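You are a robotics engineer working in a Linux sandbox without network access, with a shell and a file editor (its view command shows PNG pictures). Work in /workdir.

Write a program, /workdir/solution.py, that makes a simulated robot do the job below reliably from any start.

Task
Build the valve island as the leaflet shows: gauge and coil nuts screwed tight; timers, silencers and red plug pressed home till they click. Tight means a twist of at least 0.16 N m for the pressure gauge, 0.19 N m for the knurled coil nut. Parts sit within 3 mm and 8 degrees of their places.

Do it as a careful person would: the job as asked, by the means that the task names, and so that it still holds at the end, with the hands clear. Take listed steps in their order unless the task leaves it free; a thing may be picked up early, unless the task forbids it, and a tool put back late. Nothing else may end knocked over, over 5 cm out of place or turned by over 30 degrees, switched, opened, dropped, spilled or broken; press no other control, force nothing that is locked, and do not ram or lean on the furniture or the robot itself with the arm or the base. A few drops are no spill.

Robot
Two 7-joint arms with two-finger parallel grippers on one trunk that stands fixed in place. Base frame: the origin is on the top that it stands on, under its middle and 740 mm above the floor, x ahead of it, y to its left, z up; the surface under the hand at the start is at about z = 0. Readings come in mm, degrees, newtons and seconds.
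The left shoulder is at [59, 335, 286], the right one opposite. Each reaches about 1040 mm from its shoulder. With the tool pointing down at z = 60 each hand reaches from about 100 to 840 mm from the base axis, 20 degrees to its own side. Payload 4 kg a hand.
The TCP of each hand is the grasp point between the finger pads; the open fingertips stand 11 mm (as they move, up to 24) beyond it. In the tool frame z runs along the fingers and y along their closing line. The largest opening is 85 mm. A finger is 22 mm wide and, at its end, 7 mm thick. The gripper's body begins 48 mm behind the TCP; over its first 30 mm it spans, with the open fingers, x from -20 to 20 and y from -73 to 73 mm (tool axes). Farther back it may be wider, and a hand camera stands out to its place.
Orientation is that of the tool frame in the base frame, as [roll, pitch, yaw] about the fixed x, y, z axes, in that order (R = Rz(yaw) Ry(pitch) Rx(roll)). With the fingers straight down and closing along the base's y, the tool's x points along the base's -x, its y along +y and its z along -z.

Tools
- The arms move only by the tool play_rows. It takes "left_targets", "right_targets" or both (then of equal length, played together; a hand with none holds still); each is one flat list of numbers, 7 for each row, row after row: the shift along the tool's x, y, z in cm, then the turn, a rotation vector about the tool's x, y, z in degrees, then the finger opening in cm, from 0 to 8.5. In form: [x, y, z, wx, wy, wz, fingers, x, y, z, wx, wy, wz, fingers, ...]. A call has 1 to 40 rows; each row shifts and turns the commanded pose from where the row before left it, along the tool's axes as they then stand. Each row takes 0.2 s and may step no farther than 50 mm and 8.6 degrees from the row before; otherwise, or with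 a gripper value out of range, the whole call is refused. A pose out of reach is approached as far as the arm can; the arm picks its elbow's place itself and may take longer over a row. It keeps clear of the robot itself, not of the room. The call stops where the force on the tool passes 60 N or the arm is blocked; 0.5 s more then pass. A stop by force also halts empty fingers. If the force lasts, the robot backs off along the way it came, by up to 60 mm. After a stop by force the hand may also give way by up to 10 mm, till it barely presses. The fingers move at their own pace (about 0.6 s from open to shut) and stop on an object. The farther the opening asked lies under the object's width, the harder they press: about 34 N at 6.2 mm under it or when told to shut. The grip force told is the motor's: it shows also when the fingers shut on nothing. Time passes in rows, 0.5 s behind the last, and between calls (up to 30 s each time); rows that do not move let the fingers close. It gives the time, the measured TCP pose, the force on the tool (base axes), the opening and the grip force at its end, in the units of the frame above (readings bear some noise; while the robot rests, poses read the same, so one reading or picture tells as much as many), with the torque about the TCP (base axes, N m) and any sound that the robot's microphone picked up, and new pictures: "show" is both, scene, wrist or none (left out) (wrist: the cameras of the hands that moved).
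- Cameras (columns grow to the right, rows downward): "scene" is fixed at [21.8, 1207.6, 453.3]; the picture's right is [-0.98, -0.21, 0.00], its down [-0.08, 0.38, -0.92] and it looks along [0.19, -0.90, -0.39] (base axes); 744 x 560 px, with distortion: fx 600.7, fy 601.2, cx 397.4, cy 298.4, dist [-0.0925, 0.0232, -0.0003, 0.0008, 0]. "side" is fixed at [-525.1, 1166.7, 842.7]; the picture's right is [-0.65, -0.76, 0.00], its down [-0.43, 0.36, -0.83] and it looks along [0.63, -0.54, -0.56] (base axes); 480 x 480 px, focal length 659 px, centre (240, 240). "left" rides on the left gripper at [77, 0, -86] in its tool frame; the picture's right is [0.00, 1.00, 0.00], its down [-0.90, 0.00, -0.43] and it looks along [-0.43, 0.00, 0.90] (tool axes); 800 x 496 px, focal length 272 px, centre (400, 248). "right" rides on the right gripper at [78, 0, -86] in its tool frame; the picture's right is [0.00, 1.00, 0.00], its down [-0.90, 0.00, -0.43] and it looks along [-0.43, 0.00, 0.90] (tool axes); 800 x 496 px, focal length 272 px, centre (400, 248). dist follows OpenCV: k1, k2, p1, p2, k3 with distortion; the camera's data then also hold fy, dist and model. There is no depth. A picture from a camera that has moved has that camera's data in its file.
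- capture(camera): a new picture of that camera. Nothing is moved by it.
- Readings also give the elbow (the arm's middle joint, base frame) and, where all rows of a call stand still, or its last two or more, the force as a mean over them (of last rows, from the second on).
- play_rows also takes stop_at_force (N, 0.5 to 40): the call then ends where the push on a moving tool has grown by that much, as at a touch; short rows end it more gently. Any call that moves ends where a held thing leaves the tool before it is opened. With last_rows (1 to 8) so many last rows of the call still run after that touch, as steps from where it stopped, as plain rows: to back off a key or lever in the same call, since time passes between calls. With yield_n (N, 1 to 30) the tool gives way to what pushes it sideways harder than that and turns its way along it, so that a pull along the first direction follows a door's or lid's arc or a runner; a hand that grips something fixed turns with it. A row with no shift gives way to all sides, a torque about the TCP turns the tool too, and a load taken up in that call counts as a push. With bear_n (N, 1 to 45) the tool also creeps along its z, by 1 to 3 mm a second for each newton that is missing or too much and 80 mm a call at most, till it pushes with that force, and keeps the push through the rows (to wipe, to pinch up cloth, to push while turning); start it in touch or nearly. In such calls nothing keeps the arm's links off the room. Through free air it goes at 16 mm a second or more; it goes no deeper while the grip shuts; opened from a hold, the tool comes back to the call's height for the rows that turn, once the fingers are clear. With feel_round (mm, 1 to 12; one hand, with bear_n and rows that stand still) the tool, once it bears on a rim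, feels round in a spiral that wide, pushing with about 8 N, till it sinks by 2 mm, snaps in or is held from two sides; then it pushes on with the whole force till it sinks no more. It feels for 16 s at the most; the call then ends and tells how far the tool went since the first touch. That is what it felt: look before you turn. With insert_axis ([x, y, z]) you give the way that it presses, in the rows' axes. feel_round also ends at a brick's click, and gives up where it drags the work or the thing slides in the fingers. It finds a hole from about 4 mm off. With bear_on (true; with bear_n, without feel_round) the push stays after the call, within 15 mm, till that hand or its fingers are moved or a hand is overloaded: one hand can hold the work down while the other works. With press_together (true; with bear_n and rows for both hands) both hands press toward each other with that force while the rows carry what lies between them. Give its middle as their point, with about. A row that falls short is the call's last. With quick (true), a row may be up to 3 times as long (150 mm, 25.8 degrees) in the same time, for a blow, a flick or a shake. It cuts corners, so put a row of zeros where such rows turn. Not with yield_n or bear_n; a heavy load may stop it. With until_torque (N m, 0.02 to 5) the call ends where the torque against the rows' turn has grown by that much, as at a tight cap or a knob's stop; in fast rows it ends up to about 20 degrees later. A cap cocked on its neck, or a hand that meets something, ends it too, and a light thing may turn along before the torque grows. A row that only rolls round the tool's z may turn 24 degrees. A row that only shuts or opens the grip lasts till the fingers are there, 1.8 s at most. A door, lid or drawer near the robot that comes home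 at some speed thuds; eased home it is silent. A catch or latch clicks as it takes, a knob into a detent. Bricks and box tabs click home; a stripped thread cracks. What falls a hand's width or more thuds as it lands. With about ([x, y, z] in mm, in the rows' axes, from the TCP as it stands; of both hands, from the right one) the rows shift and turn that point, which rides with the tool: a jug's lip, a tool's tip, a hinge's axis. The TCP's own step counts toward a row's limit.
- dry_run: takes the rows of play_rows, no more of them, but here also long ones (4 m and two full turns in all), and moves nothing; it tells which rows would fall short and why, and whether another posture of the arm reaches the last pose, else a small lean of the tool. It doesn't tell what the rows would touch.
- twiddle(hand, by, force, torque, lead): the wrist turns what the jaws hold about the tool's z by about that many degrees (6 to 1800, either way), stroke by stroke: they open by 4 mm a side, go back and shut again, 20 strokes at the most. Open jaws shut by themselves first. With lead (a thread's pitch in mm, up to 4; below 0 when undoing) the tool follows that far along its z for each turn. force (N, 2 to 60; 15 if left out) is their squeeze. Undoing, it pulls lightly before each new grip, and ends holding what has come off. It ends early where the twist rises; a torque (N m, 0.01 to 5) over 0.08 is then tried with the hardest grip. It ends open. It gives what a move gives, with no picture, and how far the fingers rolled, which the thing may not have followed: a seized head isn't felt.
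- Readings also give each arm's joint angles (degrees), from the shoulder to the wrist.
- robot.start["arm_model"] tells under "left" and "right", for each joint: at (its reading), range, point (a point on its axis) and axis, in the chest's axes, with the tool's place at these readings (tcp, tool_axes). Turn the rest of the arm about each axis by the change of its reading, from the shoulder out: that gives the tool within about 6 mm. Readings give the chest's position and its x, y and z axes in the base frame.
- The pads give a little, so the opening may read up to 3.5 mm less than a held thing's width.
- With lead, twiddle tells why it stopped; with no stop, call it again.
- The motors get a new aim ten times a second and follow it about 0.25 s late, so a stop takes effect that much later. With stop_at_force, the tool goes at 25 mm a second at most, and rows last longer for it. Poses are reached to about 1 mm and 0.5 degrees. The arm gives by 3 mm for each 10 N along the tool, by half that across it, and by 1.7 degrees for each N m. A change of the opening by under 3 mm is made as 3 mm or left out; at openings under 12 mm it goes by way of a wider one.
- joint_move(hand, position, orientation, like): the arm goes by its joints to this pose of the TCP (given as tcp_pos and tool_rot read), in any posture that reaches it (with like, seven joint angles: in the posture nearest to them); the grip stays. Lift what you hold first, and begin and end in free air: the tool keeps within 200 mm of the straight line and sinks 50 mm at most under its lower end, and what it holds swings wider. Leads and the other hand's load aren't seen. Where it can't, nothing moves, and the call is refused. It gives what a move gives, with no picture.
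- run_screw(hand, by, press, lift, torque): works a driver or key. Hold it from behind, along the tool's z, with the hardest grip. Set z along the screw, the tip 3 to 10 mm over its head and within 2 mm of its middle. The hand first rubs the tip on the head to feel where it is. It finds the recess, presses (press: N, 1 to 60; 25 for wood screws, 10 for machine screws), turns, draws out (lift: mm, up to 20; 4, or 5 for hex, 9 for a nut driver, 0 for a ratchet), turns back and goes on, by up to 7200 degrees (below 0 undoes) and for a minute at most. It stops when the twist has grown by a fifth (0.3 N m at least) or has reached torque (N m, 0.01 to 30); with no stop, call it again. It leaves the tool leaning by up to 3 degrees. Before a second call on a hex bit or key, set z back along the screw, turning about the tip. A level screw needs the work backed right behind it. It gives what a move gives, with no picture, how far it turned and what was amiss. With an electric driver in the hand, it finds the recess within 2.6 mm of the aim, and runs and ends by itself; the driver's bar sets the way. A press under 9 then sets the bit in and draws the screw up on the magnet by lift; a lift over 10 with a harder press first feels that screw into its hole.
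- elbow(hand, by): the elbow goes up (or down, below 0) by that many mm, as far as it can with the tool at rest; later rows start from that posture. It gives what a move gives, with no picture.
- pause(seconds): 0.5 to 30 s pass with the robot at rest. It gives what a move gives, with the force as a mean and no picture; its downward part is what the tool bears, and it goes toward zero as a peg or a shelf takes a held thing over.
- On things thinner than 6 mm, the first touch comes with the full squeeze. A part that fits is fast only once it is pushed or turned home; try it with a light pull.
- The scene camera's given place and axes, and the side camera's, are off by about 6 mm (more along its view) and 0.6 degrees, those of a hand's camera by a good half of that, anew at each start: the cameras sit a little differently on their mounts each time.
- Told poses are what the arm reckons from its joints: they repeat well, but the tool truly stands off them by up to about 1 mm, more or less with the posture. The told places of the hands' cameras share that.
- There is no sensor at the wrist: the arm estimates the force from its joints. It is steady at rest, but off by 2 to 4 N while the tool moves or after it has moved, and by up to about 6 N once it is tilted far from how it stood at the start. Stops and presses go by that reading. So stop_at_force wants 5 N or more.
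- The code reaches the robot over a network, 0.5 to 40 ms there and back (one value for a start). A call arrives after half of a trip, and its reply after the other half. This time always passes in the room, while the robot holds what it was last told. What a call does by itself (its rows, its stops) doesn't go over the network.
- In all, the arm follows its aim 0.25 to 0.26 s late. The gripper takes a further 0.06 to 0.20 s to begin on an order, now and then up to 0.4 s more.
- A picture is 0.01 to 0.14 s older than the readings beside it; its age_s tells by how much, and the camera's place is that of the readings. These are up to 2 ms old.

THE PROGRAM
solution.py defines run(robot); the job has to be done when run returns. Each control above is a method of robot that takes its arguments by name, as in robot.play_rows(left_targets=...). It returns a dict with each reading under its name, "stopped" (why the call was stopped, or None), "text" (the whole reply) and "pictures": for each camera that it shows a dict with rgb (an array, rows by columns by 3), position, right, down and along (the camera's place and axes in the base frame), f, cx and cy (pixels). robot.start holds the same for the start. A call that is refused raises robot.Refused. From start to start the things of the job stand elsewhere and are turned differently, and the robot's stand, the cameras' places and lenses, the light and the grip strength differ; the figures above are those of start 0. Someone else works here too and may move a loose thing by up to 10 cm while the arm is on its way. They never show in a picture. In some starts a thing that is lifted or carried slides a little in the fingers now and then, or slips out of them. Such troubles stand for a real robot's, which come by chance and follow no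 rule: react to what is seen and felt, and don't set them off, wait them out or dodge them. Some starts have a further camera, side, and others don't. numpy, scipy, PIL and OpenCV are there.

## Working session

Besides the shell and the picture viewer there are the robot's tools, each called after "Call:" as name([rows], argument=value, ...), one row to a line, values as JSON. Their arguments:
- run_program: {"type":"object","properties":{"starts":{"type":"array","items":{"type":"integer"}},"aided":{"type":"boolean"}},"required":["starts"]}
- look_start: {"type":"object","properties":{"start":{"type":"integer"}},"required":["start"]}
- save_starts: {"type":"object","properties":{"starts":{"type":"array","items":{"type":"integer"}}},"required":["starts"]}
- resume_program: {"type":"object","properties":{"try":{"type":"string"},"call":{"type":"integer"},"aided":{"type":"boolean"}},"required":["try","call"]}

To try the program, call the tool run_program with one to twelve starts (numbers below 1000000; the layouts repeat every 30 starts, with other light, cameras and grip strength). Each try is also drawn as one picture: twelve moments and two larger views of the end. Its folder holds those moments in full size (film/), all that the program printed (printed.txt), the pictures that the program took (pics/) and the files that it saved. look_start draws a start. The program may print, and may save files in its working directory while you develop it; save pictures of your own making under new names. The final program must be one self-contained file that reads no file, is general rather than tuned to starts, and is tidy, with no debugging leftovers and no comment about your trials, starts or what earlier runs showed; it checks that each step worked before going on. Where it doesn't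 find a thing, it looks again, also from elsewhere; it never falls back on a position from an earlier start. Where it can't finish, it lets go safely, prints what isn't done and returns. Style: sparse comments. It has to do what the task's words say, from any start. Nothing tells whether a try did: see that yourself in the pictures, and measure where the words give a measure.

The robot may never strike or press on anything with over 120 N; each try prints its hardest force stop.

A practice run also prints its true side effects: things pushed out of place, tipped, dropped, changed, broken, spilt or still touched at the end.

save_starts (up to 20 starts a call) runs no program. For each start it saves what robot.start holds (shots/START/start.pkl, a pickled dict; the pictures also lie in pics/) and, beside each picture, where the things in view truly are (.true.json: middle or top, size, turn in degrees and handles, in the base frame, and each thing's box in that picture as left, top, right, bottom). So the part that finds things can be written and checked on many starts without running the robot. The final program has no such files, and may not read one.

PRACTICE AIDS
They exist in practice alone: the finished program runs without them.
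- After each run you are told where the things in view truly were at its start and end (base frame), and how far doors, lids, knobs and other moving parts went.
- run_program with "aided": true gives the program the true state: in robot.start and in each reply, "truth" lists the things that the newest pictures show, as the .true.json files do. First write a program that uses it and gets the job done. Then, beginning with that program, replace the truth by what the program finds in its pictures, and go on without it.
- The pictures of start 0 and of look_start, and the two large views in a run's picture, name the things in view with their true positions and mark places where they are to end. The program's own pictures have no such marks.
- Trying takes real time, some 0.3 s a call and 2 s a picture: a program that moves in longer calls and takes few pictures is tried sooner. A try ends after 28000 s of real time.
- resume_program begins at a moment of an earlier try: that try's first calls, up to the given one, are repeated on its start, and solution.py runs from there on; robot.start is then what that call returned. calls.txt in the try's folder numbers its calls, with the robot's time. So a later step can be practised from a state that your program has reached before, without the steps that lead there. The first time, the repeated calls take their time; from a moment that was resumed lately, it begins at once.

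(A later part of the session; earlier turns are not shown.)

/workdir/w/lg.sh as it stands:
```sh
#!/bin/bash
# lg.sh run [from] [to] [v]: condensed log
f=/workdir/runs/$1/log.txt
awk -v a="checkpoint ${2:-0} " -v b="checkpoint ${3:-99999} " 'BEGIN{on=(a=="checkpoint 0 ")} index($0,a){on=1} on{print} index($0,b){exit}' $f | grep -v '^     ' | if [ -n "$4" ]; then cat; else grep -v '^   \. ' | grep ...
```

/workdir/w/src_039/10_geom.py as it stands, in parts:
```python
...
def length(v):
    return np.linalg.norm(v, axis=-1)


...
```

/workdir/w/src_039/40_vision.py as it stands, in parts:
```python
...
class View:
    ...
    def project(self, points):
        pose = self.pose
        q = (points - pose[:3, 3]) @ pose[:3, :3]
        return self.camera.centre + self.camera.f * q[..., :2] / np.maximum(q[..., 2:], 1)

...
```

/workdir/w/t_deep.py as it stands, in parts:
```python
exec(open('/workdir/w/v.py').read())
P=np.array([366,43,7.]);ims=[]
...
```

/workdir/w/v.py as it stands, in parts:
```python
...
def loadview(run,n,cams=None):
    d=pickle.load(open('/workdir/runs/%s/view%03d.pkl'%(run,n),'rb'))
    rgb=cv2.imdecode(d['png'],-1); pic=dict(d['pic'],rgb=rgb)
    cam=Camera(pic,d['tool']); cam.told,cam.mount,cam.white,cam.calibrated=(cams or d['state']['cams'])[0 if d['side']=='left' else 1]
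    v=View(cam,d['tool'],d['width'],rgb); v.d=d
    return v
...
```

```bash
cd /workdir && W=220 bash w/lg.sh 040_start133 | head -80; echo ------; W=220 bash w/lg.sh 040_start223 | head -120; cat w/v.py
```

```text
== checkpoint 0 fitted 0 cpu 0
manifold 5 0.10
manifold 9 0.58
  guesses [0.51,0.51,0.51,0.51,0.51,0.51,0.51,0.51,0.51,0.51,0.51,0.51]
calibrated <[210.6, 215.1, 0.2] z[-0.0, -0.0, 1.0] x[1.0, 0.0, 0.0]> 0.14 [0.27,0.16,0.27] [0.22,-0.08,-0.19] 0.51 [154.53,145.23,132.77]
== checkpoint 19 fitted 0 cpu 8
found pressure gauge [118.87,119.11,18.27] <[118.9, 119.0, 0.0] z[-0.0, 0.0, 1.0] x[1.0, 0.0, 0.0]> 0.50
found coil [393.31,192.23,18.25] <[390.3, 207.9, 0.2] z[-0.01, 0.0, 1.0] x[-0.19, 0.98, -0.0]> 0.44
found coil [408.99,392.01,18.05] <[401.4, 406.1, 0.0] z[-0.0, -0.0, 1.0] x[-0.47, 0.88, -0.0]> 0.35
found coil [241.53,-11.37,18.14] <[250.1, -24.8, 0.1] z[0.0, -0.0, 1.0] x[0.54, -0.84, -0.0]> 0.34
found coil nut [287.47,252.11,7.05] <[287.4, 252.1, 0.1] z[0.01, -0.0, 1.0] x[1.0, -0.01, -0.01]> 0.50
found coil nut [85.17,199.78,7.02] <[85.2, 199.8, 0.0] z[-0.0, -0.0, 1.0] x[1.0, -0.0, 0.0]> 0.47
found coil nut [398.02,112.04,7.05] <[398.0, 112.0, 0.0] z[0.01, -0.0, 1.0] x[1.0, 0.0, -0.01]> 0.44
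found timer [56.14,89.64,15.3] <[56.0, 89.6, 0.2] z[0.01, 0.01, 1.0] x[0.98, 0.19, -0.01]> 0.50
found timer [288.14,112.66,15.29] <[288.3, 112.6, 0.1] z[-0.01, 0.0, 1.0] x[-0.89, 0.45, -0.01]> 0.49
found timer [395.51,6.01,15.33] <[395.6, 5.9, 0.2] z[-0.01, 0.01, 1.0] x[-0.91, 0.4, -0.01]> 0.40
found silencer [169.1,339.48,7.83] <[150.7, 355.4, 7.8] z[0.76, -0.65, 0.0] x[-0.0, 0.0, 1.0]> 0.40
found red plug [174.36,92.72,6.52] <[172.7, 77.0, 6.5] z[0.1, 0.99, -0.0] x[0.0, 0.0, 1.0]> 0.37
hemmed pressure gauge [118.87,119.11,18.27] 1.88 1.88
hemmed coil nut [287.47,252.11,7.05] 5.85 5.89
hemmed timer [288.14,112.66,15.29] 0.98 0.98
hemmed silencer [169.1,339.48,7.83] 16.12 16.92
hemmed red plug [174.36,92.72,6.52] 5.33 5.33
!! Not done: 1 of 1, pressure gauge.
!! Not done: 3 of 3, coil.
!! Not done: 3 of 3, coil nut.
!! Not done: 3 of 3, timer.
!! Not done: 2 of 2, silencer.
!! Not done: 1 of 1, red plug.
------
== checkpoint 0 fitted 0 cpu 0
manifold 1 0.07
manifold 5 0.58
  guesses [0.63,0.63,0.63,0.63,0.63,0.62,0.63,0.63,0.63,0.63,0.63,0.63]
calibrated <[210.6, 214.9, 0.4] z[-0.0, 0.0, 1.0] x[1.0, -0.0, 0.0]> -0.09 [0.83,-0.37,-0.57] [0.15,0.04,-0.06] 0.63 [156.04,154.46,145.46]
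== checkpoint 16 fitted 0 cpu 8
found pressure gauge [119.22,118.98,18.28] <[119.3, 119.0, 0.0] z[-0.01, -0.0, 1.0] x[1.0, -0.0, 0.01]> 0.56
found coil [240.95,-12.24,18.15] <[249.6, -25.6, 0.1] z[0.0, -0.0, 1.0] x[0.55, -0.84, -0.0]> 0.59
found coil [393.26,191.91,18.18] <[390.3, 207.6, 0.2] z[-0.01, 0.0, 1.0] x[-0.2, 0.98, -0.0]> 0.52
found coil [408.93,389.55,18.06] <[401.3, 403.6, 0.0] z[0.0, 0.0, 1.0] x[-0.47, 0.88, -0.0]> 0.52
found coil nut [85.26,199.56,7.11] <[85.4, 199.5, 0.1] z[-0.01, 0.0, 1.0] x[1.0, -0.0, 0.01]> 0.59
found coil nut [287.8,251.66,7.03] <[287.8, 251.7, 0.0] z[0.0, -0.0, 1.0] x[1.0, -0.0, -0.0]> 0.58
found coil nut [398.37,110.79,7.04] <[398.3, 110.8, 0.0] z[0.0, 0.0, 1.0] x[1.0, -0.0, -0.0]> 0.57
found timer [394.85,5.12,15.27] <[394.9, 5.1, 0.1] z[-0.01, 0.0, 1.0] x[-0.92, 0.39, -0.01]> 0.66
found timer [56.64,90.04,15.3] <[56.5, 90.0, 0.1] z[0.01, 0.0, 1.0] x[0.98, 0.18, -0.01]> 0.62
found timer [287.8,111.83,15.2] <[287.8, 111.9, 0.0] z[0.0, -0.0, 1.0] x[-0.89, 0.45, 0.0]> 0.51
found silencer [168.94,340.1,7.84] <[150.4, 355.9, 7.7] z[0.76, -0.65, 0.0] x[-0.0, 0.0, 1.0]> 0.47
found silencer [138.26,301.28,8.01] <[136.7, 277.0, 7.5] z[0.07, 1.0, 0.02] x[-0.0, -0.02, 1.0]> 0.47
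found red plug [174.03,93.87,6.5] <[172.5, 78.1, 6.5] z[0.1, 1.0, 0.0] x[-0.0, -0.0, 1.0]> 0.56
hemmed pressure gauge [119.22,118.98,18.28] 1.81 1.81
hemmed coil nut [287.8,251.66,7.03] 5.68 5.68
hemmed timer [287.8,111.83,15.2] 1.09 1.09
hemmed silencer [168.94,340.1,7.84] 20.83 22.13
hemmed silencer [138.26,301.28,8.01] 1004.90 1004.90
pick right silencer [138.26,301.28,8.01] cost 1013.79 <[144.8, 322.0, 27.6] z[-0.23, -0.68, -0.7] x[-0.14, 0.73, -0.67]> [80.0,93.0,0.0,8.0,132.0,-10.0] None 15.40 10
trouble 
!! Trying again: there is no way to take the silencer where it lies.
== checkpoint 22 fitted 0 cpu 71
hemmed pressure gauge [119.22,118.98,18.28] 1.81 1.81
hemmed coil nut [287.8,251.66,7.03] 5.68 5.68
hemmed timer [287.8,111.83,15.2] 1.09 1.09
hemmed silencer [168.94,340.1,7.84] 20.83 22.13
hemmed silencer [138.26,301.28,8.01] 1004.90 1004.90
pick right silencer [138.26,301.28,8.01] cost 1013.79 <[144.8, 322.0, 27.6] z[-0.23, -0.68, -0.7] x[-0.14, 0.73, -0.67]> [80.0,93.0,0.0,8.0,132.0,-10.0] None 15.40 10
trouble 
!! Trying again: there is no way to take the silencer where it lies.
hemmed pressure gauge [119.22,118.98,18.28] 1.81 1.81
hemmed coil nut [287.8,251.66,7.03] 5.68 5.68
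hemmed timer [287.8,111.83,15.2] 1.09 1.09
hemmed silencer [168.94,340.1,7.84] 20.83 22.13
hemmed silencer [138.26,301.28,8.01] 1004.90 1004.90
pick right silencer [138.26,301.28,8.01] cost 1013.79 <[144.8, 322.0, 27.6] z[-0.23, -0.68, -0.7] x[-0.14, 0.73, -0.67]> [80.0,93.0,0.0,8.0,132.0,-10.0] None 15.40 10
trouble 
!! Trying again: there is no way to take the silencer where it lies.
found pressure gauge [119.66,119.16,18.27] <[119.7, 119.2, 0.0] z[-0.0, -0.0, 1.0] x[1.0, 0.0, 0.0]> 0.55
found coil [241.37,-12.01,18.18] <[250.1, -25.3, 0.1] z[0.0, -0.0, 1.0] x[0.55, -0.84, -0.01]> 0.63
found coil [391.13,203.38,18.45] <[394.5, 187.5, 36.3] z[-0.01, 0.01, -1.0] x[0.2, -0.98, -0.01]> 0.34
found coil nut [398.72,110.84,7.02] <[398.7, 110.8, 0.0] z[-0.0, 0.0, 1.0] x[1.0, 0.0, 0.0]> 0.58
found coil nut [85.69,199.45,7.02] <[85.7, 199.4, 0.0] z[-0.0, 0.0, 1.0] x[1.0, 0.0, 0.0]> 0.50
found timer [395.22,4.91,15.21] <[395.2, 4.9, 0.1] z[-0.0, 0.0, 1.0] x[-0.92, 0.39, -0.0]> 0.70
found timer [57.12,90.43,15.33] <[57.0, 90.5, 0.2] z[0.01, -0.01, 1.0] x[0.99, 0.17, -0.01]> 0.69
found timer [288.08,111.96,15.2] <[288.1, 112.0, 0.1] z[0.0, -0.0, 1.0] x[-0.89, 0.45, 0.0]> 0.68
found silencer [170.05,338.98,7.79] <[151.6, 354.8, 7.8] z[0.76, -0.65, -0.0] x[0.0, -0.0, 1.0]> 0.46
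found red plug [174.04,93.98,6.53] <[172.8, 78.2, 6.6] z[0.07, 1.0, -0.0] x[0.0, 0.0, 1.0]> 0.62
found coil nut [287.67,251.82,7.02] <[287.7, 251.8, 0.0] z[-0.0, 0.0, 1.0] x[1.0, -0.0, 0.0]> 0.62
found silencer [137.96,300.6,8.04] <[136.3, 276.3, 8.6] z[0.07, 1.0, -0.02] x[0.0, 0.02, 1.0]> 0.45
hemmed pressure gauge [119.66,119.16,18.27] 1.77 1.77
hemmed timer [288.08,111.96,15.2] 0.94 0.94
hemmed silencer [170.05,338.98,7.79] 18.85 19.60
hemmed red plug [174.04,93.98,6.53] 5.69 5.69
hemmed coil nut [287.67,251.82,7.02] 5.79 5.79
hemmed silencer [137.96,300.6,8.04] 81.78 1004.22
pick right silencer [137.96,300.6,8.04] cost 146.77 <[141.0, 300.3, 31.7] z[-0.37, 0.07, -0.93] x[0.91, -0.18, -0.37]> [72.0,62.0,60.0,25.0,63.0,71.0] None 49 5
  rests 0:0.36 0:0.36 1:0.00
confirm silencer [-0.45,1.59,0.02] 0.47 0.36
trouble 
!! Trying again: the silencer isn't between the fingers.
== checkpoint 56 fitted 0 cpu 245
found coil [408.71,390.03,18.12] <[401.3, 404.2, 0.1] z[-0.01, -0.0, 1.0] x[-0.47, 0.88, -0.0]> 0.49
found silencer [131.69,295.81,7.84] <[126.5, 272.0, 7.7] z[0.21, 0.98, 0.0] x[-0.0, -0.0, 1.0]> 0.53
hemmed pressure gauge [119.66,119.16,18.27] 1.77 1.77
hemmed timer [288.08,111.96,15.2] 0.94 0.94
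hemmed silencer [170.05,338.98,7.79] 15.90 16.70
hemmed red plug [174.04,93.98,6.53] 5.69 5.69
hemmed coil nut [287.67,251.82,7.02] 5.79 5.79
hemmed silencer [131.69,295.81,7.84] 93.09 1004.70
pick right silencer [131.69,295.81,7.84] cost 157.74 <[134.8, 295.1, 26.7] z[-0.49, 0.11, -0.87] x[0.85, -0.19, -0.5]> [69.0,63.0,62.0,33.0,64.0,64.0] None 49 5
  rests 0:0.08 0:0.12 1:0.00
confirm silencer [-0.86,1.42,0.03] 0.22 0.12
trouble 
!! Trying again: the silencer isn't where it was seen.
!! Not done: 1 of 1, pressure gauge.
!! Not done: 3 of 3, coil.
!! Not done: 3 of 3, coil nut.
!! Not done: 3 of 3, timer.
!! Not done: 2 of 2, silencer.
!! Not done: 1 of 1, red plug.
exec(open('/workdir/w/load.py').read())
def loadview(run,n,cams=None):
    d=pickle.load(open('/workdir/runs/%s/view%03d.pkl'%(run,n),'rb'))
    rgb=cv2.imdecode(d['png'],-1); pic=dict(d['pic'],rgb=rgb)
    cam=Camera(pic,d['tool']); cam.told,cam.mount,cam.white,cam.calibrated=(cams or d['state']['cams'])[0 if d['side']=='left' else 1]
    v=View(cam,d['tool'],d['width'],rgb); v.d=d
    return v
def station(d):
    s=Station(); s.base=d['state']['base']; s.fitted,s.loose=([Thing(ORDER[k].body,p,ORDER[k]) for k,p in l] for l in d['state']['parts']); return s
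def held(v):
    k,g=v.d['held']; return Thing(ORDER[k].body,v.tool@inv(g),ORDER[k])
```

```bash
cd /workdir && cat src/20_body.py; ls runs/040_start133 runs/039_start133 | head -80
```

```text
# ---------------------------------------------------------------- shapes

SIDES = np.column_stack([np.cos(np.arange(24) * np.pi / 12), np.sin(np.arange(24) * np.pi / 12)])
FACES = np.vstack([np.column_stack([SIDES, np.zeros(24)]), Z, -Z])
CONTRAST = {"black": (-1, -1, -1), "white": (1, 1, 1), "metal": (0, 0, 0), "yellow": (1, 1, -2),
            "bronze": (1, 0, -1), "red": (2, -1, -1), "blue": (-1, 0, 1), "green": (-2, 0, 1)}
COLOURS = list(CONTRAST)
PLAIN = [COLOURS.index(colour) for colour in ("white", "metal", "blue", "green")]


def block(x0, x1, y0, y1, z0, z1, colour=None, corner=0.0):
    return ((x0 + x1) / 2, (y0 + y1) / 2, abs(x1 - x0) / 2, abs(y1 - y0) / 2, corner, z0, z1), colour


def rod(radius, z0, z1, colour=None, x=0.0, y=0.0):
    return (x, y, radius, radius, radius, z0, z1), colour


def lifted(points, z):
    return np.column_stack([points, np.broadcast_to(z, len(points))])


def outline(solid, spacing, corners=True):
    """Points, outward normals and lengths round a solid's cross-section."""
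    x, y, a, b, r = solid[:5]
    points, normals, lengths = [], [], []
    for k, (sx, sy) in enumerate([(1, 1), (-1, 1), (-1, -1), (1, -1)]):
        centre = np.array([x + sx * (a - r), y + sy * (b - r)])
        if r > 0 and (corners or r > 0.9 * min(a, b)):
            n = max(2, round(r * np.pi / 2 / spacing))
            t = (k + (np.arange(n) + 0.5) / n) * np.pi / 2
            normals.append(np.column_stack([np.cos(t), np.sin(t)]))
            points.append(centre + r * normals[-1])
            lengths.append(np.full(n, r * np.pi / 2 / n))
        side = 2 * ((b if k % 2 else a) - r)
        if side > 0.1:
            n = max(1, round(side / spacing))
            out, way = SIDES[(6 * k + 6) % 24], SIDES[(6 * k + 12) % 24]
            points.append(centre + r * out + np.outer((np.arange(n) + 0.5) / n * side, way))
            normals.append(np.tile(out, (n, 1)))
            lengths.append(np.full(n, side / n))
    return np.vstack(points), np.vstack(normals), np.concatenate(lengths)


class Body:
    """Upright prisms with rounded corners; one of no thickness is a mark on a face."""

    def __init__(self, *pieces):
        self.solids = np.array([piece[0] for piece in pieces], float)
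        self.colours = [piece[1] for piece in pieces]
        self.thick = self.solids[:, 6] > self.solids[:, 5]
        s = self.bulk = self.solids[self.thick]
        rims = s[:, None, :2] + np.sign(SIDES + 1e-6) * (s[:, None, 2:4] - s[:, None, 4:5]) + s[:, None, 4:5] * SIDES
        self.corners = np.array([np.vstack([lifted(rim, z0), lifted(rim, z1)]) for rim, (z0, z1) in zip(rims, s[:, 5:])])
        self.planes = (self.corners @ FACES.T).max(1)
        self.centres = np.column_stack([s[:, :2], s[:, 5:].mean(1)])
        self.radii = length(self.corners - self.centres[:, None]).max(1)
        self.middle = (self.corners.min((0, 1)) + self.corners.max((0, 1))) / 2
        self.radius = length(self.corners - self.middle).max()

    def extent(self, direction):
        return (self.corners @ direction).max()

    def distance(self, points):
        """How far points lie outside; below 0 inside."""
        along = points @ FACES.T
        return np.min([(along - planes).max(-1) for planes in self.planes], 0)

    def hides(self, points, eye, grow=-0.4):
        way, centres = points - eye, self.centres - eye
        far = length(way)[:, None]
        along = way @ centres.T / far
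        closest = np.clip(along, 0, far)
        i, j = np.nonzero(length(centres) ** 2 - closest * (2 * along - closest) < (self.radii + 2 * abs(grow)) ** 2)
        rate = way[i] @ FACES.T + 1e-9
        t = (self.planes[j] + grow - FACES @ eye) / rate
        hidden = np.zeros(len(points), bool)
        hidden[i[np.where(rate < 0, t, 0).max(-1) < np.where(rate > 0, t, 1).min(-1).clip(max=1)]] = True
        return hidden

    @cached_property
    def spacing(self):
        return max(1.5, self.radius / 40)

    @cached_property
    def rims(self):
        rims = []
        for solid, colour, thick in zip(self.solids, self.colours, self.thick):
            p, n, _ = outline(solid, self.spacing, corners=False)
            for z, up in (((solid[5], -1), (solid[6], 1)) if thick else ((solid[6], 0),)) if colour else ():
                rims.append(np.hstack([lifted(p, z), lifted(n[:, ::-1] * [-1, 1], 0), -lifted(n, up),
                                       np.tile(CONTRAST[colour], (len(p), 1))]))
        return np.vstack(rims)

    def edges(self, eye):
        """The edges that show from eye: points, tangents, ways inward and colour contrasts."""
        rims = self.rims.copy()
        facing = (rims[:, :3] - eye) * rims[:, 6:9]
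        rims[(facing[:, 0] + facing[:, 1] > 0) & (facing[:, 2] > 0), 9:] = 0
        found = [rims]
        for (x, y, a, b, r, z0, z1), colour in zip(self.solids, self.colours):
            n = int((z1 - z0) / self.spacing)
            for side in (-1, 1) if n and colour else ():
                p = np.array([x, y])
                for _ in range(2):
                    out = side * unit((eye[:2] - p)[::-1] * [-1, 1])
                    p = [x, y] + np.sign(out) * [a - r, b - r] + r * out
                rows = np.tile([*p, 0, *Z, *-out, 0, *CONTRAST[colour]], (n, 1))
                rows[:, 2] = z0 + (np.arange(n) + 0.5) / n * (z1 - z0)
                found.append(rows)
        found = np.vstack(found)
        return np.split(found[~self.hides(found[:, :3], eye)], 4, axis=1)

    @lru_cache(maxsize=64)
    def skin(self, spacing):
        """Points on the surface with their normals, areas and colour numbers."""
        rows = []
        for solid, colour in zip(self.solids[self.thick], np.array(self.colours, object)[self.thick]):
            x, y, a, b, r, z0, z1 = solid
            p, n, lengths = outline(solid, spacing)
            nx, ny, nz = (max(2, round(v / spacing)) for v in (2 * a, 2 * b, z1 - z0))
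            own = [np.column_stack([lifted(p, z0 + (k + 0.5) / nz * (z1 - z0)), lifted(n, 0), lengths * (z1 - z0) / nz])
                   for k in range(nz)]
            face = ((grid(range(nx), range(ny)) + 0.5) / [nx, ny] * 2 - 1) * [a, b]
            face = face[length(np.maximum(abs(face) - [a - r, b - r], 0)) <= r] + [x, y]
            area = (4 * a * b - (4 - np.pi) * r * r) / len(face)
            own += [np.hstack([lifted(face, z), np.tile([0, 0, s, area], (len(face), 1))]) for z, s in ((z0, -1), (z1, 1))]
            rows.append(lifted(np.vstack(own), COLOURS.index(colour or "metal")))
        rows = np.vstack(rows)
        for (x, y, a, b, r, z0, z1), colour in zip(self.solids, self.colours):
            if z0 == z1 and min(a, b) > spacing / 2:
                inside = length(np.maximum(abs(rows[:, :2] - [x, y]) - [a - r, b - r], 0)) <= r
                rows[inside & (abs(rows[:, 2] - z0) < 0.01), 7] = COLOURS.index(colour)
        rows = rows[self.distance(rows[:, :3] + 0.2 * rows[:, 3:6]) > 0]
        return rows[:, :3], rows[:, 3:6], rows[:, 6], rows[:, 7].astype(int)

    @cached_property
    def cloud(self):
        """Points all over the body, closer together on its small pieces."""
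        points = []
        for solid, corners, radius in zip(self.bulk, self.corners, self.radii):
            spacing = np.clip(radius / 3, 5, 22)
            rim = np.vstack([outline(solid, spacing)[0], corners[1:24:6, :2]])
            points += [lifted(rim, z) for z in np.linspace(*solid[5:], 2 + int((solid[6] - solid[5]) / spacing))]
        points = np.vstack(points)
        return points[self.distance(points) > -0.5]


def fingertip(opening):
    """How far the fingertips stand beyond the TCP."""
    return np.sqrt(57.5 ** 2 - (opening / 2 - 5.7) ** 2) - 32.2


def fingers(opening, t):
    h, pieces = opening / 2 + 0.4, [block(-24, 24, -38, 38, -100, -56)]
    for s in (-1, 1):
        pieces += [block(-11, 11, s * h, s * (h + 6.5), t - 37.5, t),
                   block(-8, 8, s * (h + 6), s * (h + 12), t - 40, t - 7),
                   block(-14, 14, s * (h + 1), s * (h + 15), t - 52, t - 35),
                   block(-14, 14, s * (h + 10), s * (h + 32), t - 62, t - 44),
                   block(-19.5, 19.5, s * (h / 2 + 5), s * (h + 14), t - 66, t - 42),
                   block(-19.5, 19.5, s * 7, s * (h / 2 + 48), -95, t - 62)]
    return pieces


@lru_cache(maxsize=None)
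def gripper(opening):
    """What the hand's camera sees of the hand."""
    return Body(*fingers(opening, fingertip(opening)))


@lru_cache(maxsize=None)
def hand(opening, width):
    """The room that hand, camera and wrist take while the fingers go from an opening to a width."""
    return Body(*fingers(opening, fingertip(width)), rod(39, -150, -94), rod(48, -360, -135), block(-58, -35, -22, 22, -118, -78),
                block(0, 76, -48, 48, -175, -135), block(35, 70, -9, 9, -126, -96), block(62, 102, -17, 17, -117, -77))


class Thing:
    def __init__(self, body, pose, kind=None):
        self.body, self.pose, self.kind = body, pose, kind

    @property
    def middle(self):
        return apply(self.pose, self.body.middle)

    @property
    def foot(self):
        """The point under its middle on what it rests on."""
        return self.middle * [1, 1, 0] + apply(self.pose, self.body.corners)[..., 2].min() * Z

    def hides(self, points, eye, grow=-0.4):
        back = inv(self.pose)
        return self.body.hides(apply(back, points), apply(back, eye), grow)
runs/039_start133:
calls.txt
film
film.png
pics
printed.txt
solution.py

runs/040_start133:
calls.txt
film
film.png
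log.txt
pics
printed.txt
solution.py
state0.pkl
state19.pkl
view001.pkl
view002.pkl
view003.pkl
view004.pkl
view005.pkl
view006.pkl
view007.pkl
view008.pkl
view009.pkl
view010.pkl
view011.pkl
view012.pkl
view013.pkl
view014.pkl
view015.pkl
view016.pkl
view017.pkl
view018.pkl
view019.pkl
```

```bash
cd /workdir && cat > w/t_13.py <<'EOF'
exec(open('/workdir/w/v.py').read())
import sys
run=sys.argv[1]; n0,n1=int(sys.argv[2]),int(sys.argv[3])
P=np.array([138.,301,8]) if len(sys.argv)<5 else np.array(eval(sys.argv[4]),float)
tiles=[]
for n in range(n0,n1+1):
    try: v=loadview(run,n)
    except FileNotFoundError: break
    last=v
    uv=v.project(P[None])[0]
    d=length(v.eye-P); r=int(60*v.camera.f/d)
    img=cv2.imdecode(v.d['png'],-1)
    pad=cv2.copyMakeBorder(img,400,400,400,400,0)
    x,y=np.clip(uv,-200,[1000,700]).astype(int)+400
    t=cv2.resize(pad[y-r:y+r,x-r:x+r],(240,240),interpolation=cv2.INTER_CUBIC)
    cv2.putText(t,'%d d%.0f'%(n,d),(3,14),0,0.5,(255,0,0),1)
    tiles.append(t)
while len(tiles)%5: tiles.append(np.zeros_like(tiles[0]))
out=np.vstack([np.hstack(tiles[i:i+5]) for i in range(0,len(tiles),5)])
cv2.imwrite('/workdir/w/t13.png',out[...,::-1])
EOF
python w/t_13.py 040_start133 1 19; grep -n 'found silencer\|places' runs/040_start133/log.txt | grep -A0 'silencer\|bronze' | cut -c1-200
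```

```text
206:     places ('bronze', 8, 3, 19) [0.86,0.82,0.64,0.58,0.53,0.51,0.51,0.49]
213:     found silencer [169.1,339.48,8.35] <[150.7, 355.4, 8.3] z[0.76, -0.65, 0.0] x[-0.0, 0.0, 1.0]> 0.40 4
220:     found silencer [139.43,320.54,7.91] <[141.0, 344.8, 7.8] z[-0.07, -1.0, 0.0] x[-0.0, 0.0, 1.0]> 0.11 4
227:     found silencer [249.82,-37.0,17.22] <[267.2, -23.6, 27.8] z[-0.71, -0.55, -0.43] x[-0.32, -0.3, 0.9]> 0.21 4
234:     found silencer [250.14,-27.11,25.54] <[251.3, -28.2, 49.8] z[-0.05, 0.04, -1.0] x[-1.0, 0.0, 0.05]> 0.14 3
241:     found silencer [359.71,-47.02,7.65] <[384.1, -46.7, 7.7] z[-1.0, -0.02, -0.0] x[-0.0, -0.0, 1.0]> 0.01 4
242:found silencer [169.1,339.48,7.83] <[150.7, 355.4, 7.8] z[0.76, -0.65, 0.0] x[-0.0, 0.0, 1.0]> 0.40
--
265:     places ('bronze', 8, 3, 19) [0.85,0.7,0.67,0.52,0.5,0.45,0.41,0.4]
272:     found silencer [140.7,301.18,7.62] <[142.1, 276.9, 8.2] z[-0.06, 1.0, -0.03] x[-0.0, 0.03, 1.0]> 0.17 4
279:     found silencer [112.84,123.34,11.58] <[135.9, 115.8, 14.3] z[-0.95, 0.31, -0.11] x[-0.1, 0.04, 0.99]> 0.17 4
286:     found silencer [252.08,-31.9,24.27] <[250.9, -29.9, 48.5] z[0.05, -0.08, -1.0] x[-1.0, -0.0, -0.05]> 0.10 4
293:     found silencer [183.6,326.38,7.95] <[201.7, 310.1, 8.0] z[-0.74, 0.67, -0.0] x[-0.0, 0.0, 1.0]> 0.22 4
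300:     found silencer [53.03,84.34,6.95] <[34.6, 69.3, 1.7] z[0.76, 0.62, 0.22] x[-0.16, -0.15, 0.98]> 0.03 4
307:     found silencer [166.42,194.93,56.64] <[166.3, 195.0, 81.0] z[0.0, -0.0, -1.0] x[-1.0, -0.0, -0.0]> 0.00 4
314:     found silencer [280.37,116.8,7.4] <[256.1, 118.8, 7.1] z[1.0, -0.08, 0.01] x[-0.01, 0.0, 1.0]> 0.14 4
321:     found silencer [284.96,119.6,4.95] <[273.4, 140.5, 0.2] z[0.47, -0.86, 0.19] x[-0.09, 0.17, 0.98]> 0.07 4
328:     found silencer [240.51,-32.36,8.04] <[227.2, -14.4, 17.7] z[0.54, -0.74, -0.4] x[0.21, -0.34, 0.92]> 0.16 4
335:     found silencer [146.17,-47.02,7.87] <[121.9, -48.4, 9.1] z[1.0, 0.06, -0.05] x[0.05, 0.0, 1.0]> 0.01 4
342:     places ('bronze', 8, 3, 19) [0.92,0.7,0.62,0.56,0.46,0.43,0.43,0.41]
349:     found silencer [137.87,296.08,9.03] <[137.2, 273.9, 19.1] z[0.03, 0.91, -0.41] x[-0.02, 0.41, 0.91]> 0.23 4
356:     found silencer [119.93,120.53,7.92] <[132.2, 99.5, 7.9] z[-0.5, 0.86, 0.0] x[0.0, -0.0, 1.0]> 0.06 4
363:     found silencer [252.55,-38.38,7.75] <[273.6, -26.2, 7.7] z[-0.87, -0.5, 0.0] x[0.0, 0.0, 1.0]> 0.08 4
370:     found silencer [183.64,326.83,7.89] <[202.0, 310.8, 8.0] z[-0.75, 0.66, -0.0] x[-0.0, 0.0, 1.0]> 0.23 4
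377:     found silencer [162.2,-49.51,7.72] <[138.1, -53.2, 7.7] z[0.99, 0.15, -0.0] x[0.0, 0.0, 1.0]> 0.01 4
384:     found silencer [169.77,338.62,7.55] <[151.3, 354.5, 7.4] z[0.76, -0.65, 0.01] x[-0.0, 0.0, 1.0]> 0.35 4
391:     found silencer [65.18,88.85,7.79] <[85.6, 102.2, 7.8] z[-0.84, -0.55, -0.0] x[-0.0, -0.0, 1.0]> 0.00 4
398:     found silencer [280.24,118.12,7.89] <[255.9, 119.0, 7.9] z[1.0, -0.04, 0.0] x[-0.0, 0.0, 1.0]> 0.09 4
405:     found silencer [63.79,87.07,10.87] <[76.6, 69.8, -0.5] z[-0.52, 0.71, 0.47] x[0.32, -0.35, 0.88]> 0.08 4
412:     found silencer [358.94,-46.45,7.75] <[380.2, -51.5, -3.1] z[-0.87, 0.21, 0.45] x[0.42, -0.14, 0.89]> 0.01 4
419:     found silencer [348.42,-51.9,3.79] <[370.2, -56.6, -5.9] z[-0.9, 0.19, 0.4] x[0.38, -0.13, 0.92]> 0.01 4
426:     found silencer [286.15,122.26,8.02] <[278.9, 145.1, 3.6] z[0.3, -0.94, 0.18] x[-0.05, 0.17, 0.98]> 0.05 4
433:     found silencer [221.64,-47.86,5.45] <[245.5, -50.0, 1.2] z[-0.98, 0.09, 0.17] x[0.17, -0.01, 0.98]> 0.03 4
440:     found silencer [166.59,194.74,56.4] <[166.6, 194.8, 80.7] z[0.0, -0.0, -1.0] x[-1.0, -0.0, -0.0]> 0.00 4
447:     found silencer [396.28,11.48,7.13] <[411.2, 27.6, -3.3] z[-0.61, -0.66, 0.43] x[0.29, 0.32, 0.9]> 0.04 4
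454:     places ('bronze', 8, 3, 19) [0.9,0.7,0.64,0.62,0.62,0.6,0.51,0.5]
461:     found silencer [138.53,302.17,5.75] <[137.0, 277.9, 5.7] z[0.06, 1.0, 0.0] x[-0.0, -0.0, 1.0]> 0.36 4
468:     found silencer [124.4,124.12,7.85] <[136.5, 103.0, 7.8] z[-0.5, 0.87, 0.0] x[0.0, -0.0, 1.0]> 0.11 4
475:     found silencer [253.88,-32.37,23.24] <[251.6, -32.7, 47.5] z[0.09, 0.01, -1.0] x[-1.0, -0.0, -0.09]> 0.15 4
482:     found silencer [157.51,-47.52,7.65] <[135.9, -47.4, -3.6] z[0.89, -0.01, 0.46] x[-0.46, 0.02, 0.89]> 0.02 4
489:     found silencer [324.11,-50.28,7.7] <[299.8, -49.0, 7.7] z[1.0, -0.05, 0.0] x[-0.0, 0.0, 1.0]> 0.01 4
496:     found silencer [262.17,-47.34,2.8] <[240.9, -47.2, -9.1] z[0.87, -0.01, 0.49] x[-0.49, 0.0, 0.87]> 0.05 4
503:     found silencer [184.93,327.25,7.98] <[203.5, 311.5, 8.0] z[-0.76, 0.65, 0.0] x[0.0, -0.0, 1.0]> 0.21 4
510:     found silencer [226.39,-44.08,8.96] <[246.6, -34.6, 18.6] z[-0.83, -0.39, -0.39] x[-0.35, -0.19, 0.92]> 0.02 4
517:     found silencer [169.69,339.0,7.39] <[151.2, 354.8, 7.3] z[0.76, -0.65, 0.0] x[-0.0, 0.0, 1.0]> 0.39 4
524:     found silencer [169.11,-47.63,3.49] <[144.8, -48.7, 4.9] z[1.0, 0.04, -0.06] x[0.06, 0.0, 1.0]> 0.02 4
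```

View /workdir/w/t13.png

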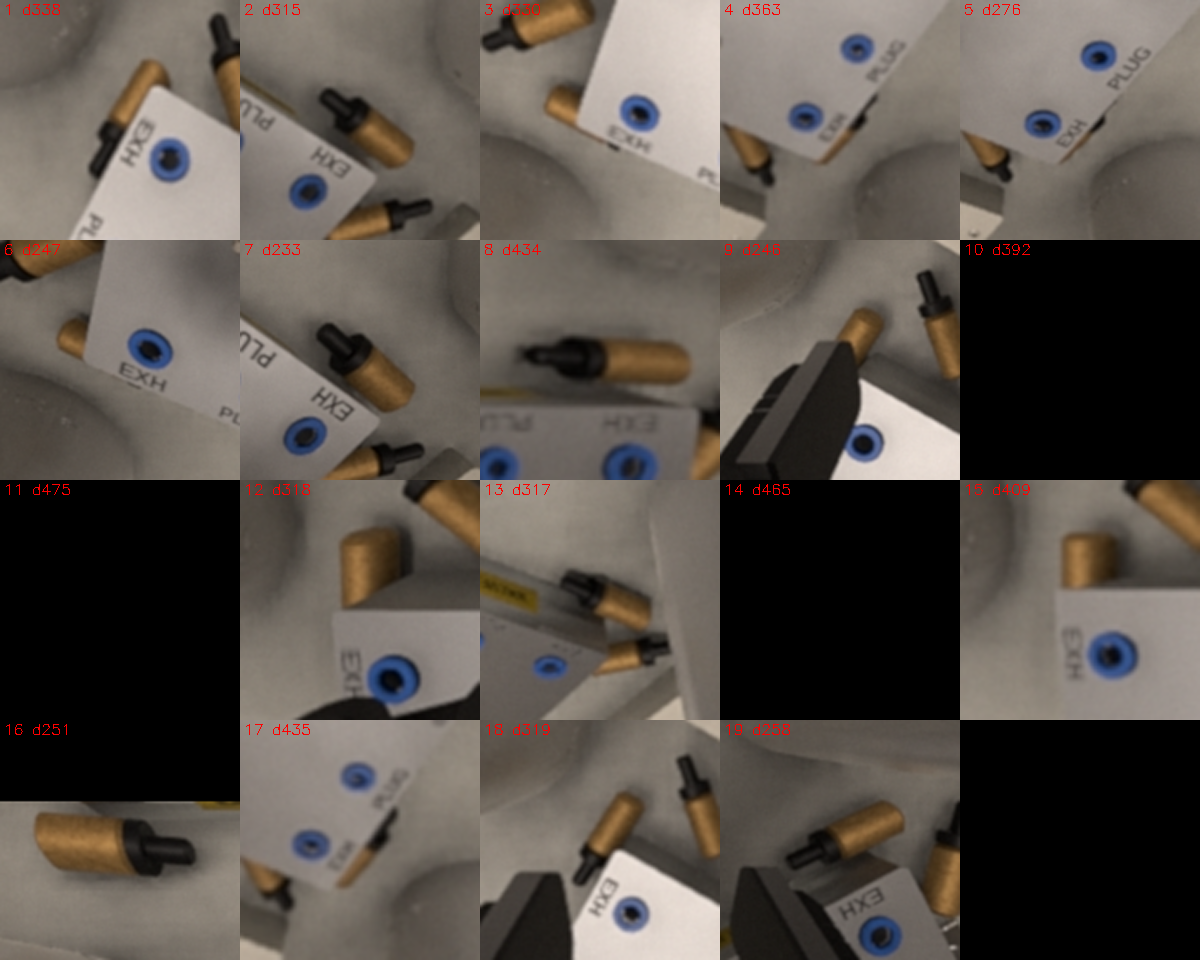

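```bash
cd /workdir && sed -n '206,220p;265,272p;342,349p;454,461p;511,517p' runs/040_start133/log.txt | cut -c1-200; cat w/load.py; cat src/10_geom.py
```

```text
     places ('bronze', 8, 3, 19) [0.86,0.82,0.64,0.58,0.53,0.51,0.51,0.49]
      judged silencer <[150.7, 355.4, 8.3] z[0.76, -0.65, 0.0] x[-0.0, 0.0, 1.0]> 0.40 0.93
      judged silencer <[161.0, 363.2, 8.1] z[0.37, -0.93, -0.0] x[-0.0, -0.0, 1.0]> 0.14 0.72
      judged silencer <[201.0, 312.1, 8.3] z[-0.76, 0.65, 0.0] x[0.0, -0.0, 1.0]> 0.28 0.82
      judged silencer <[144.3, 344.8, 8.0] z[0.96, -0.28, -0.0] x[0.0, -0.0, 1.0]> 0.13 0.64
      judged silencer <[151.1, 354.8, 8.6] z[0.76, -0.65, 0.01] x[-0.01, 0.01, 1.0]> 0.40 0.90
      judged silencer <[149.5, 356.5, 10.5] z[0.73, -0.66, -0.17] x[0.13, -0.11, 0.99]> 0.33 0.91
     found silencer [169.1,339.48,8.35] <[150.7, 355.4, 8.3] z[0.76, -0.65, 0.0] x[-0.0, 0.0, 1.0]> 0.40 4
      judged silencer <[148.4, 287.8, 8.1] z[-0.24, 0.97, -0.0] x[0.0, 0.0, 1.0]> 0.08 0.56
      judged silencer <[135.5, 344.2, 8.0] z[0.18, -0.98, 0.0] x[-0.0, 0.0, 1.0]> 0.17 0.51
      judged silencer <[160.6, 291.6, 8.0] z[-0.7, 0.72, -0.0] x[-0.0, 0.0, 1.0]> 0.03 0.55
      judged silencer <[141.0, 344.8, 7.8] z[-0.07, -1.0, 0.0] x[-0.0, 0.0, 1.0]> 0.29 0.53
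      judged silencer <[140.3, 342.2, -1.5] z[-0.04, -0.92, 0.4] x[0.03, 0.4, 0.92]> 0.24 0.60
      judged silencer <[140.9, 344.7, 7.0] z[-0.06, -1.0, 0.03] x[0.0, 0.03, 1.0]> 0.30 0.54
     found silencer [139.43,320.54,7.91] <[141.0, 344.8, 7.8] z[-0.07, -1.0, 0.0] x[-0.0, 0.0, 1.0]> 0.11 4
     places ('bronze', 8, 3, 19) [0.85,0.7,0.67,0.52,0.5,0.45,0.41,0.4]
      judged silencer <[142.5, 279.5, 8.0] z[-0.06, 1.0, -0.0] x[-0.0, 0.0, 1.0]> 0.15 0.83
      judged silencer <[156.9, 285.4, 8.0] z[-0.48, 0.88, -0.0] x[-0.0, 0.0, 1.0]> 0.03 0.72
      judged silencer <[134.9, 343.5, 8.1] z[0.21, -0.98, 0.0] x[-0.0, 0.0, 1.0]> 0.10 0.55
      judged silencer <[163.9, 299.4, 8.0] z[-0.82, 0.58, -0.0] x[-0.0, 0.0, 1.0]> 0.03 0.57
      judged silencer <[142.1, 276.9, 8.2] z[-0.06, 1.0, -0.03] x[-0.0, 0.03, 1.0]> 0.19 0.94
      judged silencer <[142.2, 279.7, 17.7] z[-0.07, 0.93, -0.36] x[-0.02, 0.36, 0.93]> 0.17 0.89
     found silencer [140.7,301.18,7.62] <[142.1, 276.9, 8.2] z[-0.06, 1.0, -0.03] x[-0.0, 0.03, 1.0]> 0.17 4
     places ('bronze', 8, 3, 19) [0.92,0.7,0.62,0.56,0.46,0.43,0.43,0.41]
      judged silencer <[142.0, 276.8, 8.0] z[-0.05, 1.0, -0.0] x[-0.0, 0.0, 1.0]> 0.20 0.93
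      judged silencer <[154.6, 284.6, 8.0] z[-0.46, 0.89, 0.0] x[0.0, -0.0, 1.0]> 0.03 0.72
      judged silencer <[120.4, 281.3, 7.9] z[0.51, 0.86, -0.0] x[0.0, 0.0, 1.0]> 0.12 0.65
      judged silencer <[176.9, 310.4, 8.0] z[-1.0, -0.01, 0.0] x[0.0, -0.0, 1.0]> 0.02 0.69
      judged silencer <[141.9, 277.0, 8.0] z[-0.05, 1.0, -0.02] x[-0.0, 0.02, 1.0]> 0.20 0.94
      judged silencer <[137.2, 273.9, 19.1] z[0.03, 0.91, -0.41] x[-0.02, 0.41, 0.91]> 0.26 0.93
     found silencer [137.87,296.08,9.03] <[137.2, 273.9, 19.1] z[0.03, 0.91, -0.41] x[-0.02, 0.41, 0.91]> 0.23 4
     places ('bronze', 8, 3, 19) [0.9,0.7,0.64,0.62,0.62,0.6,0.51,0.5]
      judged silencer <[135.9, 277.1, 7.5] z[0.09, 1.0, 0.0] x[-0.0, -0.0, 1.0]> 0.29 0.93
      judged silencer <[153.8, 283.2, 8.1] z[-0.43, 0.91, -0.0] x[-0.0, 0.0, 1.0]> 0.04 0.77
      judged silencer <[169.2, 295.3, 8.0] z[-0.85, 0.53, -0.0] x[0.0, 0.0, 1.0]> 0.04 0.68
      judged silencer <[123.0, 281.9, 8.1] z[0.51, 0.86, -0.0] x[0.0, 0.0, 1.0]> 0.14 0.68
      judged silencer <[137.0, 277.9, 5.7] z[0.06, 1.0, 0.0] x[-0.0, -0.0, 1.0]> 0.40 0.95
      judged silencer <[138.5, 278.6, 18.1] z[0.01, 0.92, -0.4] x[0.04, 0.4, 0.92]> 0.23 0.88
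     found silencer [138.53,302.17,5.75] <[137.0, 277.9, 5.7] z[0.06, 1.0, 0.0] x[-0.0, -0.0, 1.0]> 0.36 4
      judged silencer <[202.4, 310.7, 7.5] z[-0.75, 0.66, -0.0] x[-0.0, 0.0, 1.0]> 0.27 0.86
      judged silencer <[151.2, 354.8, 7.3] z[0.76, -0.65, 0.0] x[-0.0, 0.0, 1.0]> 0.39 0.92
      judged silencer <[189.0, 303.5, 8.0] z[-0.37, 0.93, 0.0] x[0.0, -0.0, 1.0]> 0.03 0.78
      judged silencer <[149.5, 347.0, 8.1] z[0.93, -0.38, -0.0] x[0.0, -0.0, 1.0]> 0.13 0.59
      judged silencer <[150.4, 355.6, 7.5] z[0.76, -0.65, -0.03] x[0.02, -0.02, 1.0]> 0.38 0.93
      judged silencer <[150.3, 355.6, 7.4] z[0.76, -0.65, -0.03] x[0.02, -0.02, 1.0]> 0.39 0.93
     found silencer [169.69,339.0,7.39] <[151.2, 354.8, 7.3] z[0.76, -0.65, 0.0] x[-0.0, 0.0, 1.0]> 0.39 4
import sys,glob,pickle,time
sys.path.insert(0,'/workdir/w')
from mont import mont
VERBOSE=0
def fmt(a):
    import numpy as np
    if isinstance(a,np.ndarray) and a.shape==(4,4): return '<%s z%s x%s>'%(a[:3,3].round(1).tolist(),a[:3,2].round(2).tolist(),a[:3,0].round(2).tolist())
    if isinstance(a,np.ndarray): return str(a.astype(float).round(2).tolist())
    if isinstance(a,float): return '%.2f'%a
    return str(a)
def note(*a,quiet=False):
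    if VERBOSE>quiet: print(*map(fmt,a))
for f in sorted(glob.glob('/workdir/src/*.py')): exec(compile(open(f).read(),f,'exec'))
exec(open('/workdir/w/cent.py').read())
np.set_printoptions(suppress=True,precision=2,linewidth=160)
def draw(v,things,scale=1,gamma=.8,crop=None,col=(255,0,255)):
    im=cv2.resize((255*(v.image[...,::-1].clip(0,255)/255.)**gamma).astype(np.uint8),None,fx=scale,fy=scale,interpolation=cv2.INTER_CUBIC)
    for t in things:
        P=apply(t.pose,t.body.edges(apply(inv(t.pose),v.eye))[0]);P=P[v.sees(P,[o for o in things if o is not t])]
        for p in (v.project(P)+.5)*scale-.5: cv2.circle(im,tuple(int(a) for a in np.round(p)),1 if scale>3.5 else 0,col,-1)
    if crop: im=cv2.getRectSubPix(im,crop,tuple(np.round(v.project(things[0].middle)*scale)+.5))
    return im
def oldviews(files):
    cam=None;V=[]
    for f in files:
        d=pickle.load(open('/workdir/runs/'+f+'.pkl','rb'));tool=d['tool'] if 'tool' in d else frame(d['R'],d['p'])
        cam=cam or Camera(d['pic'],tool);V.append(View(cam,tool,d.get('width',85),d['pic']['rgb']))
    return cam,V
"""Builds the valve island: gauge, coils, coil nuts, timers, silencers and plug, in the leaflet's order.

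Everything is found with the hand cameras by fitting simple models to the pictures. Lengths are in mm,
angles in degrees, and poses are 4 x 4 matrices.
"""
from collections import namedtuple
from contextlib import suppress
from functools import cached_property, lru_cache, partial
from itertools import product

import cv2
import numpy as np
from scipy import ndimage
from scipy.spatial.transform import Rotation

X, Y, Z = np.eye(3)
DOWN = np.diag([-1.0, 1.0, -1.0])


class Setback(Exception):
    """A step didn't work out, but another go at it may."""


# ---------------------------------------------------------------- geometry

def rot(axis, degrees):
    vectors = np.multiply.outer(degrees, axis)
    return Rotation.from_rotvec(vectors.reshape(-1, 3), degrees=True).as_matrix().reshape(vectors.shape + (3,))


def rotvec(R):
    return Rotation.from_matrix(R).as_rotvec(degrees=True)


def length(v):
    return np.linalg.norm(v, axis=-1)


def unit(v):
    return v / np.maximum(length(v), 1e-9)[..., None]


def ramp(value, zero, one):
    return np.clip((value - zero) / (one - zero), 0, 1)


def frame(R=None, p=(0, 0, 0)):
    R = np.eye(3) if R is None else np.asarray(R, float)
    p = np.asarray(p, float)
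    T = np.zeros(np.broadcast_shapes(R.shape[:-2], p.shape[:-1]) + (4, 4))
    T[..., :3, :3], T[..., :3, 3], T[..., 3, 3] = R, p, 1
    return T


def inv(T):
    Rt = np.swapaxes(T[..., :3, :3], -1, -2)
    return frame(Rt, -np.einsum("...ij,...j->...i", Rt, T[..., :3, 3]))


def apply(T, points):
    return np.asarray(points, float) @ T[:3, :3].T + T[:3, 3]


def shifted(T, d):
    return frame(T[..., :3, :3], T[..., :3, 3] + d)


def turned(T, axis, degrees, about):
    R = rot(axis, degrees)
    return frame(R, about - R @ about) @ T


def apart(A, B):
    """Distance and angle between poses."""
    cosine = (np.sum(A[..., :3, :3] * B[..., :3, :3], (-1, -2)) - 1) / 2
    return length(A[..., :3, 3] - B[..., :3, 3]), np.degrees(np.arccos(np.clip(cosine, -1, 1)))


def lean(tools):
    """How far the fingers are from pointing straight down."""
    return np.degrees(np.arccos(np.clip(-tools[..., 2, 2], -1, 1)))


def line(A, B, step=45.0):
    """Poses from A (left out) to B along a straight line."""
    w = rotvec(A[:3, :3].T @ B[:3, :3])
    d = B[:3, 3] - A[:3, 3]
    n = int(max(1, np.ceil(length(d) / step), np.ceil(length(w) / 8)))
    s = np.arange(1, n + 1) / n
    return list(frame(A[:3, :3] @ rot(w, s), A[:3, 3] + np.outer(s, d)))


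def grid(*axes):
    return np.array(list(product(*axes)), float)
```

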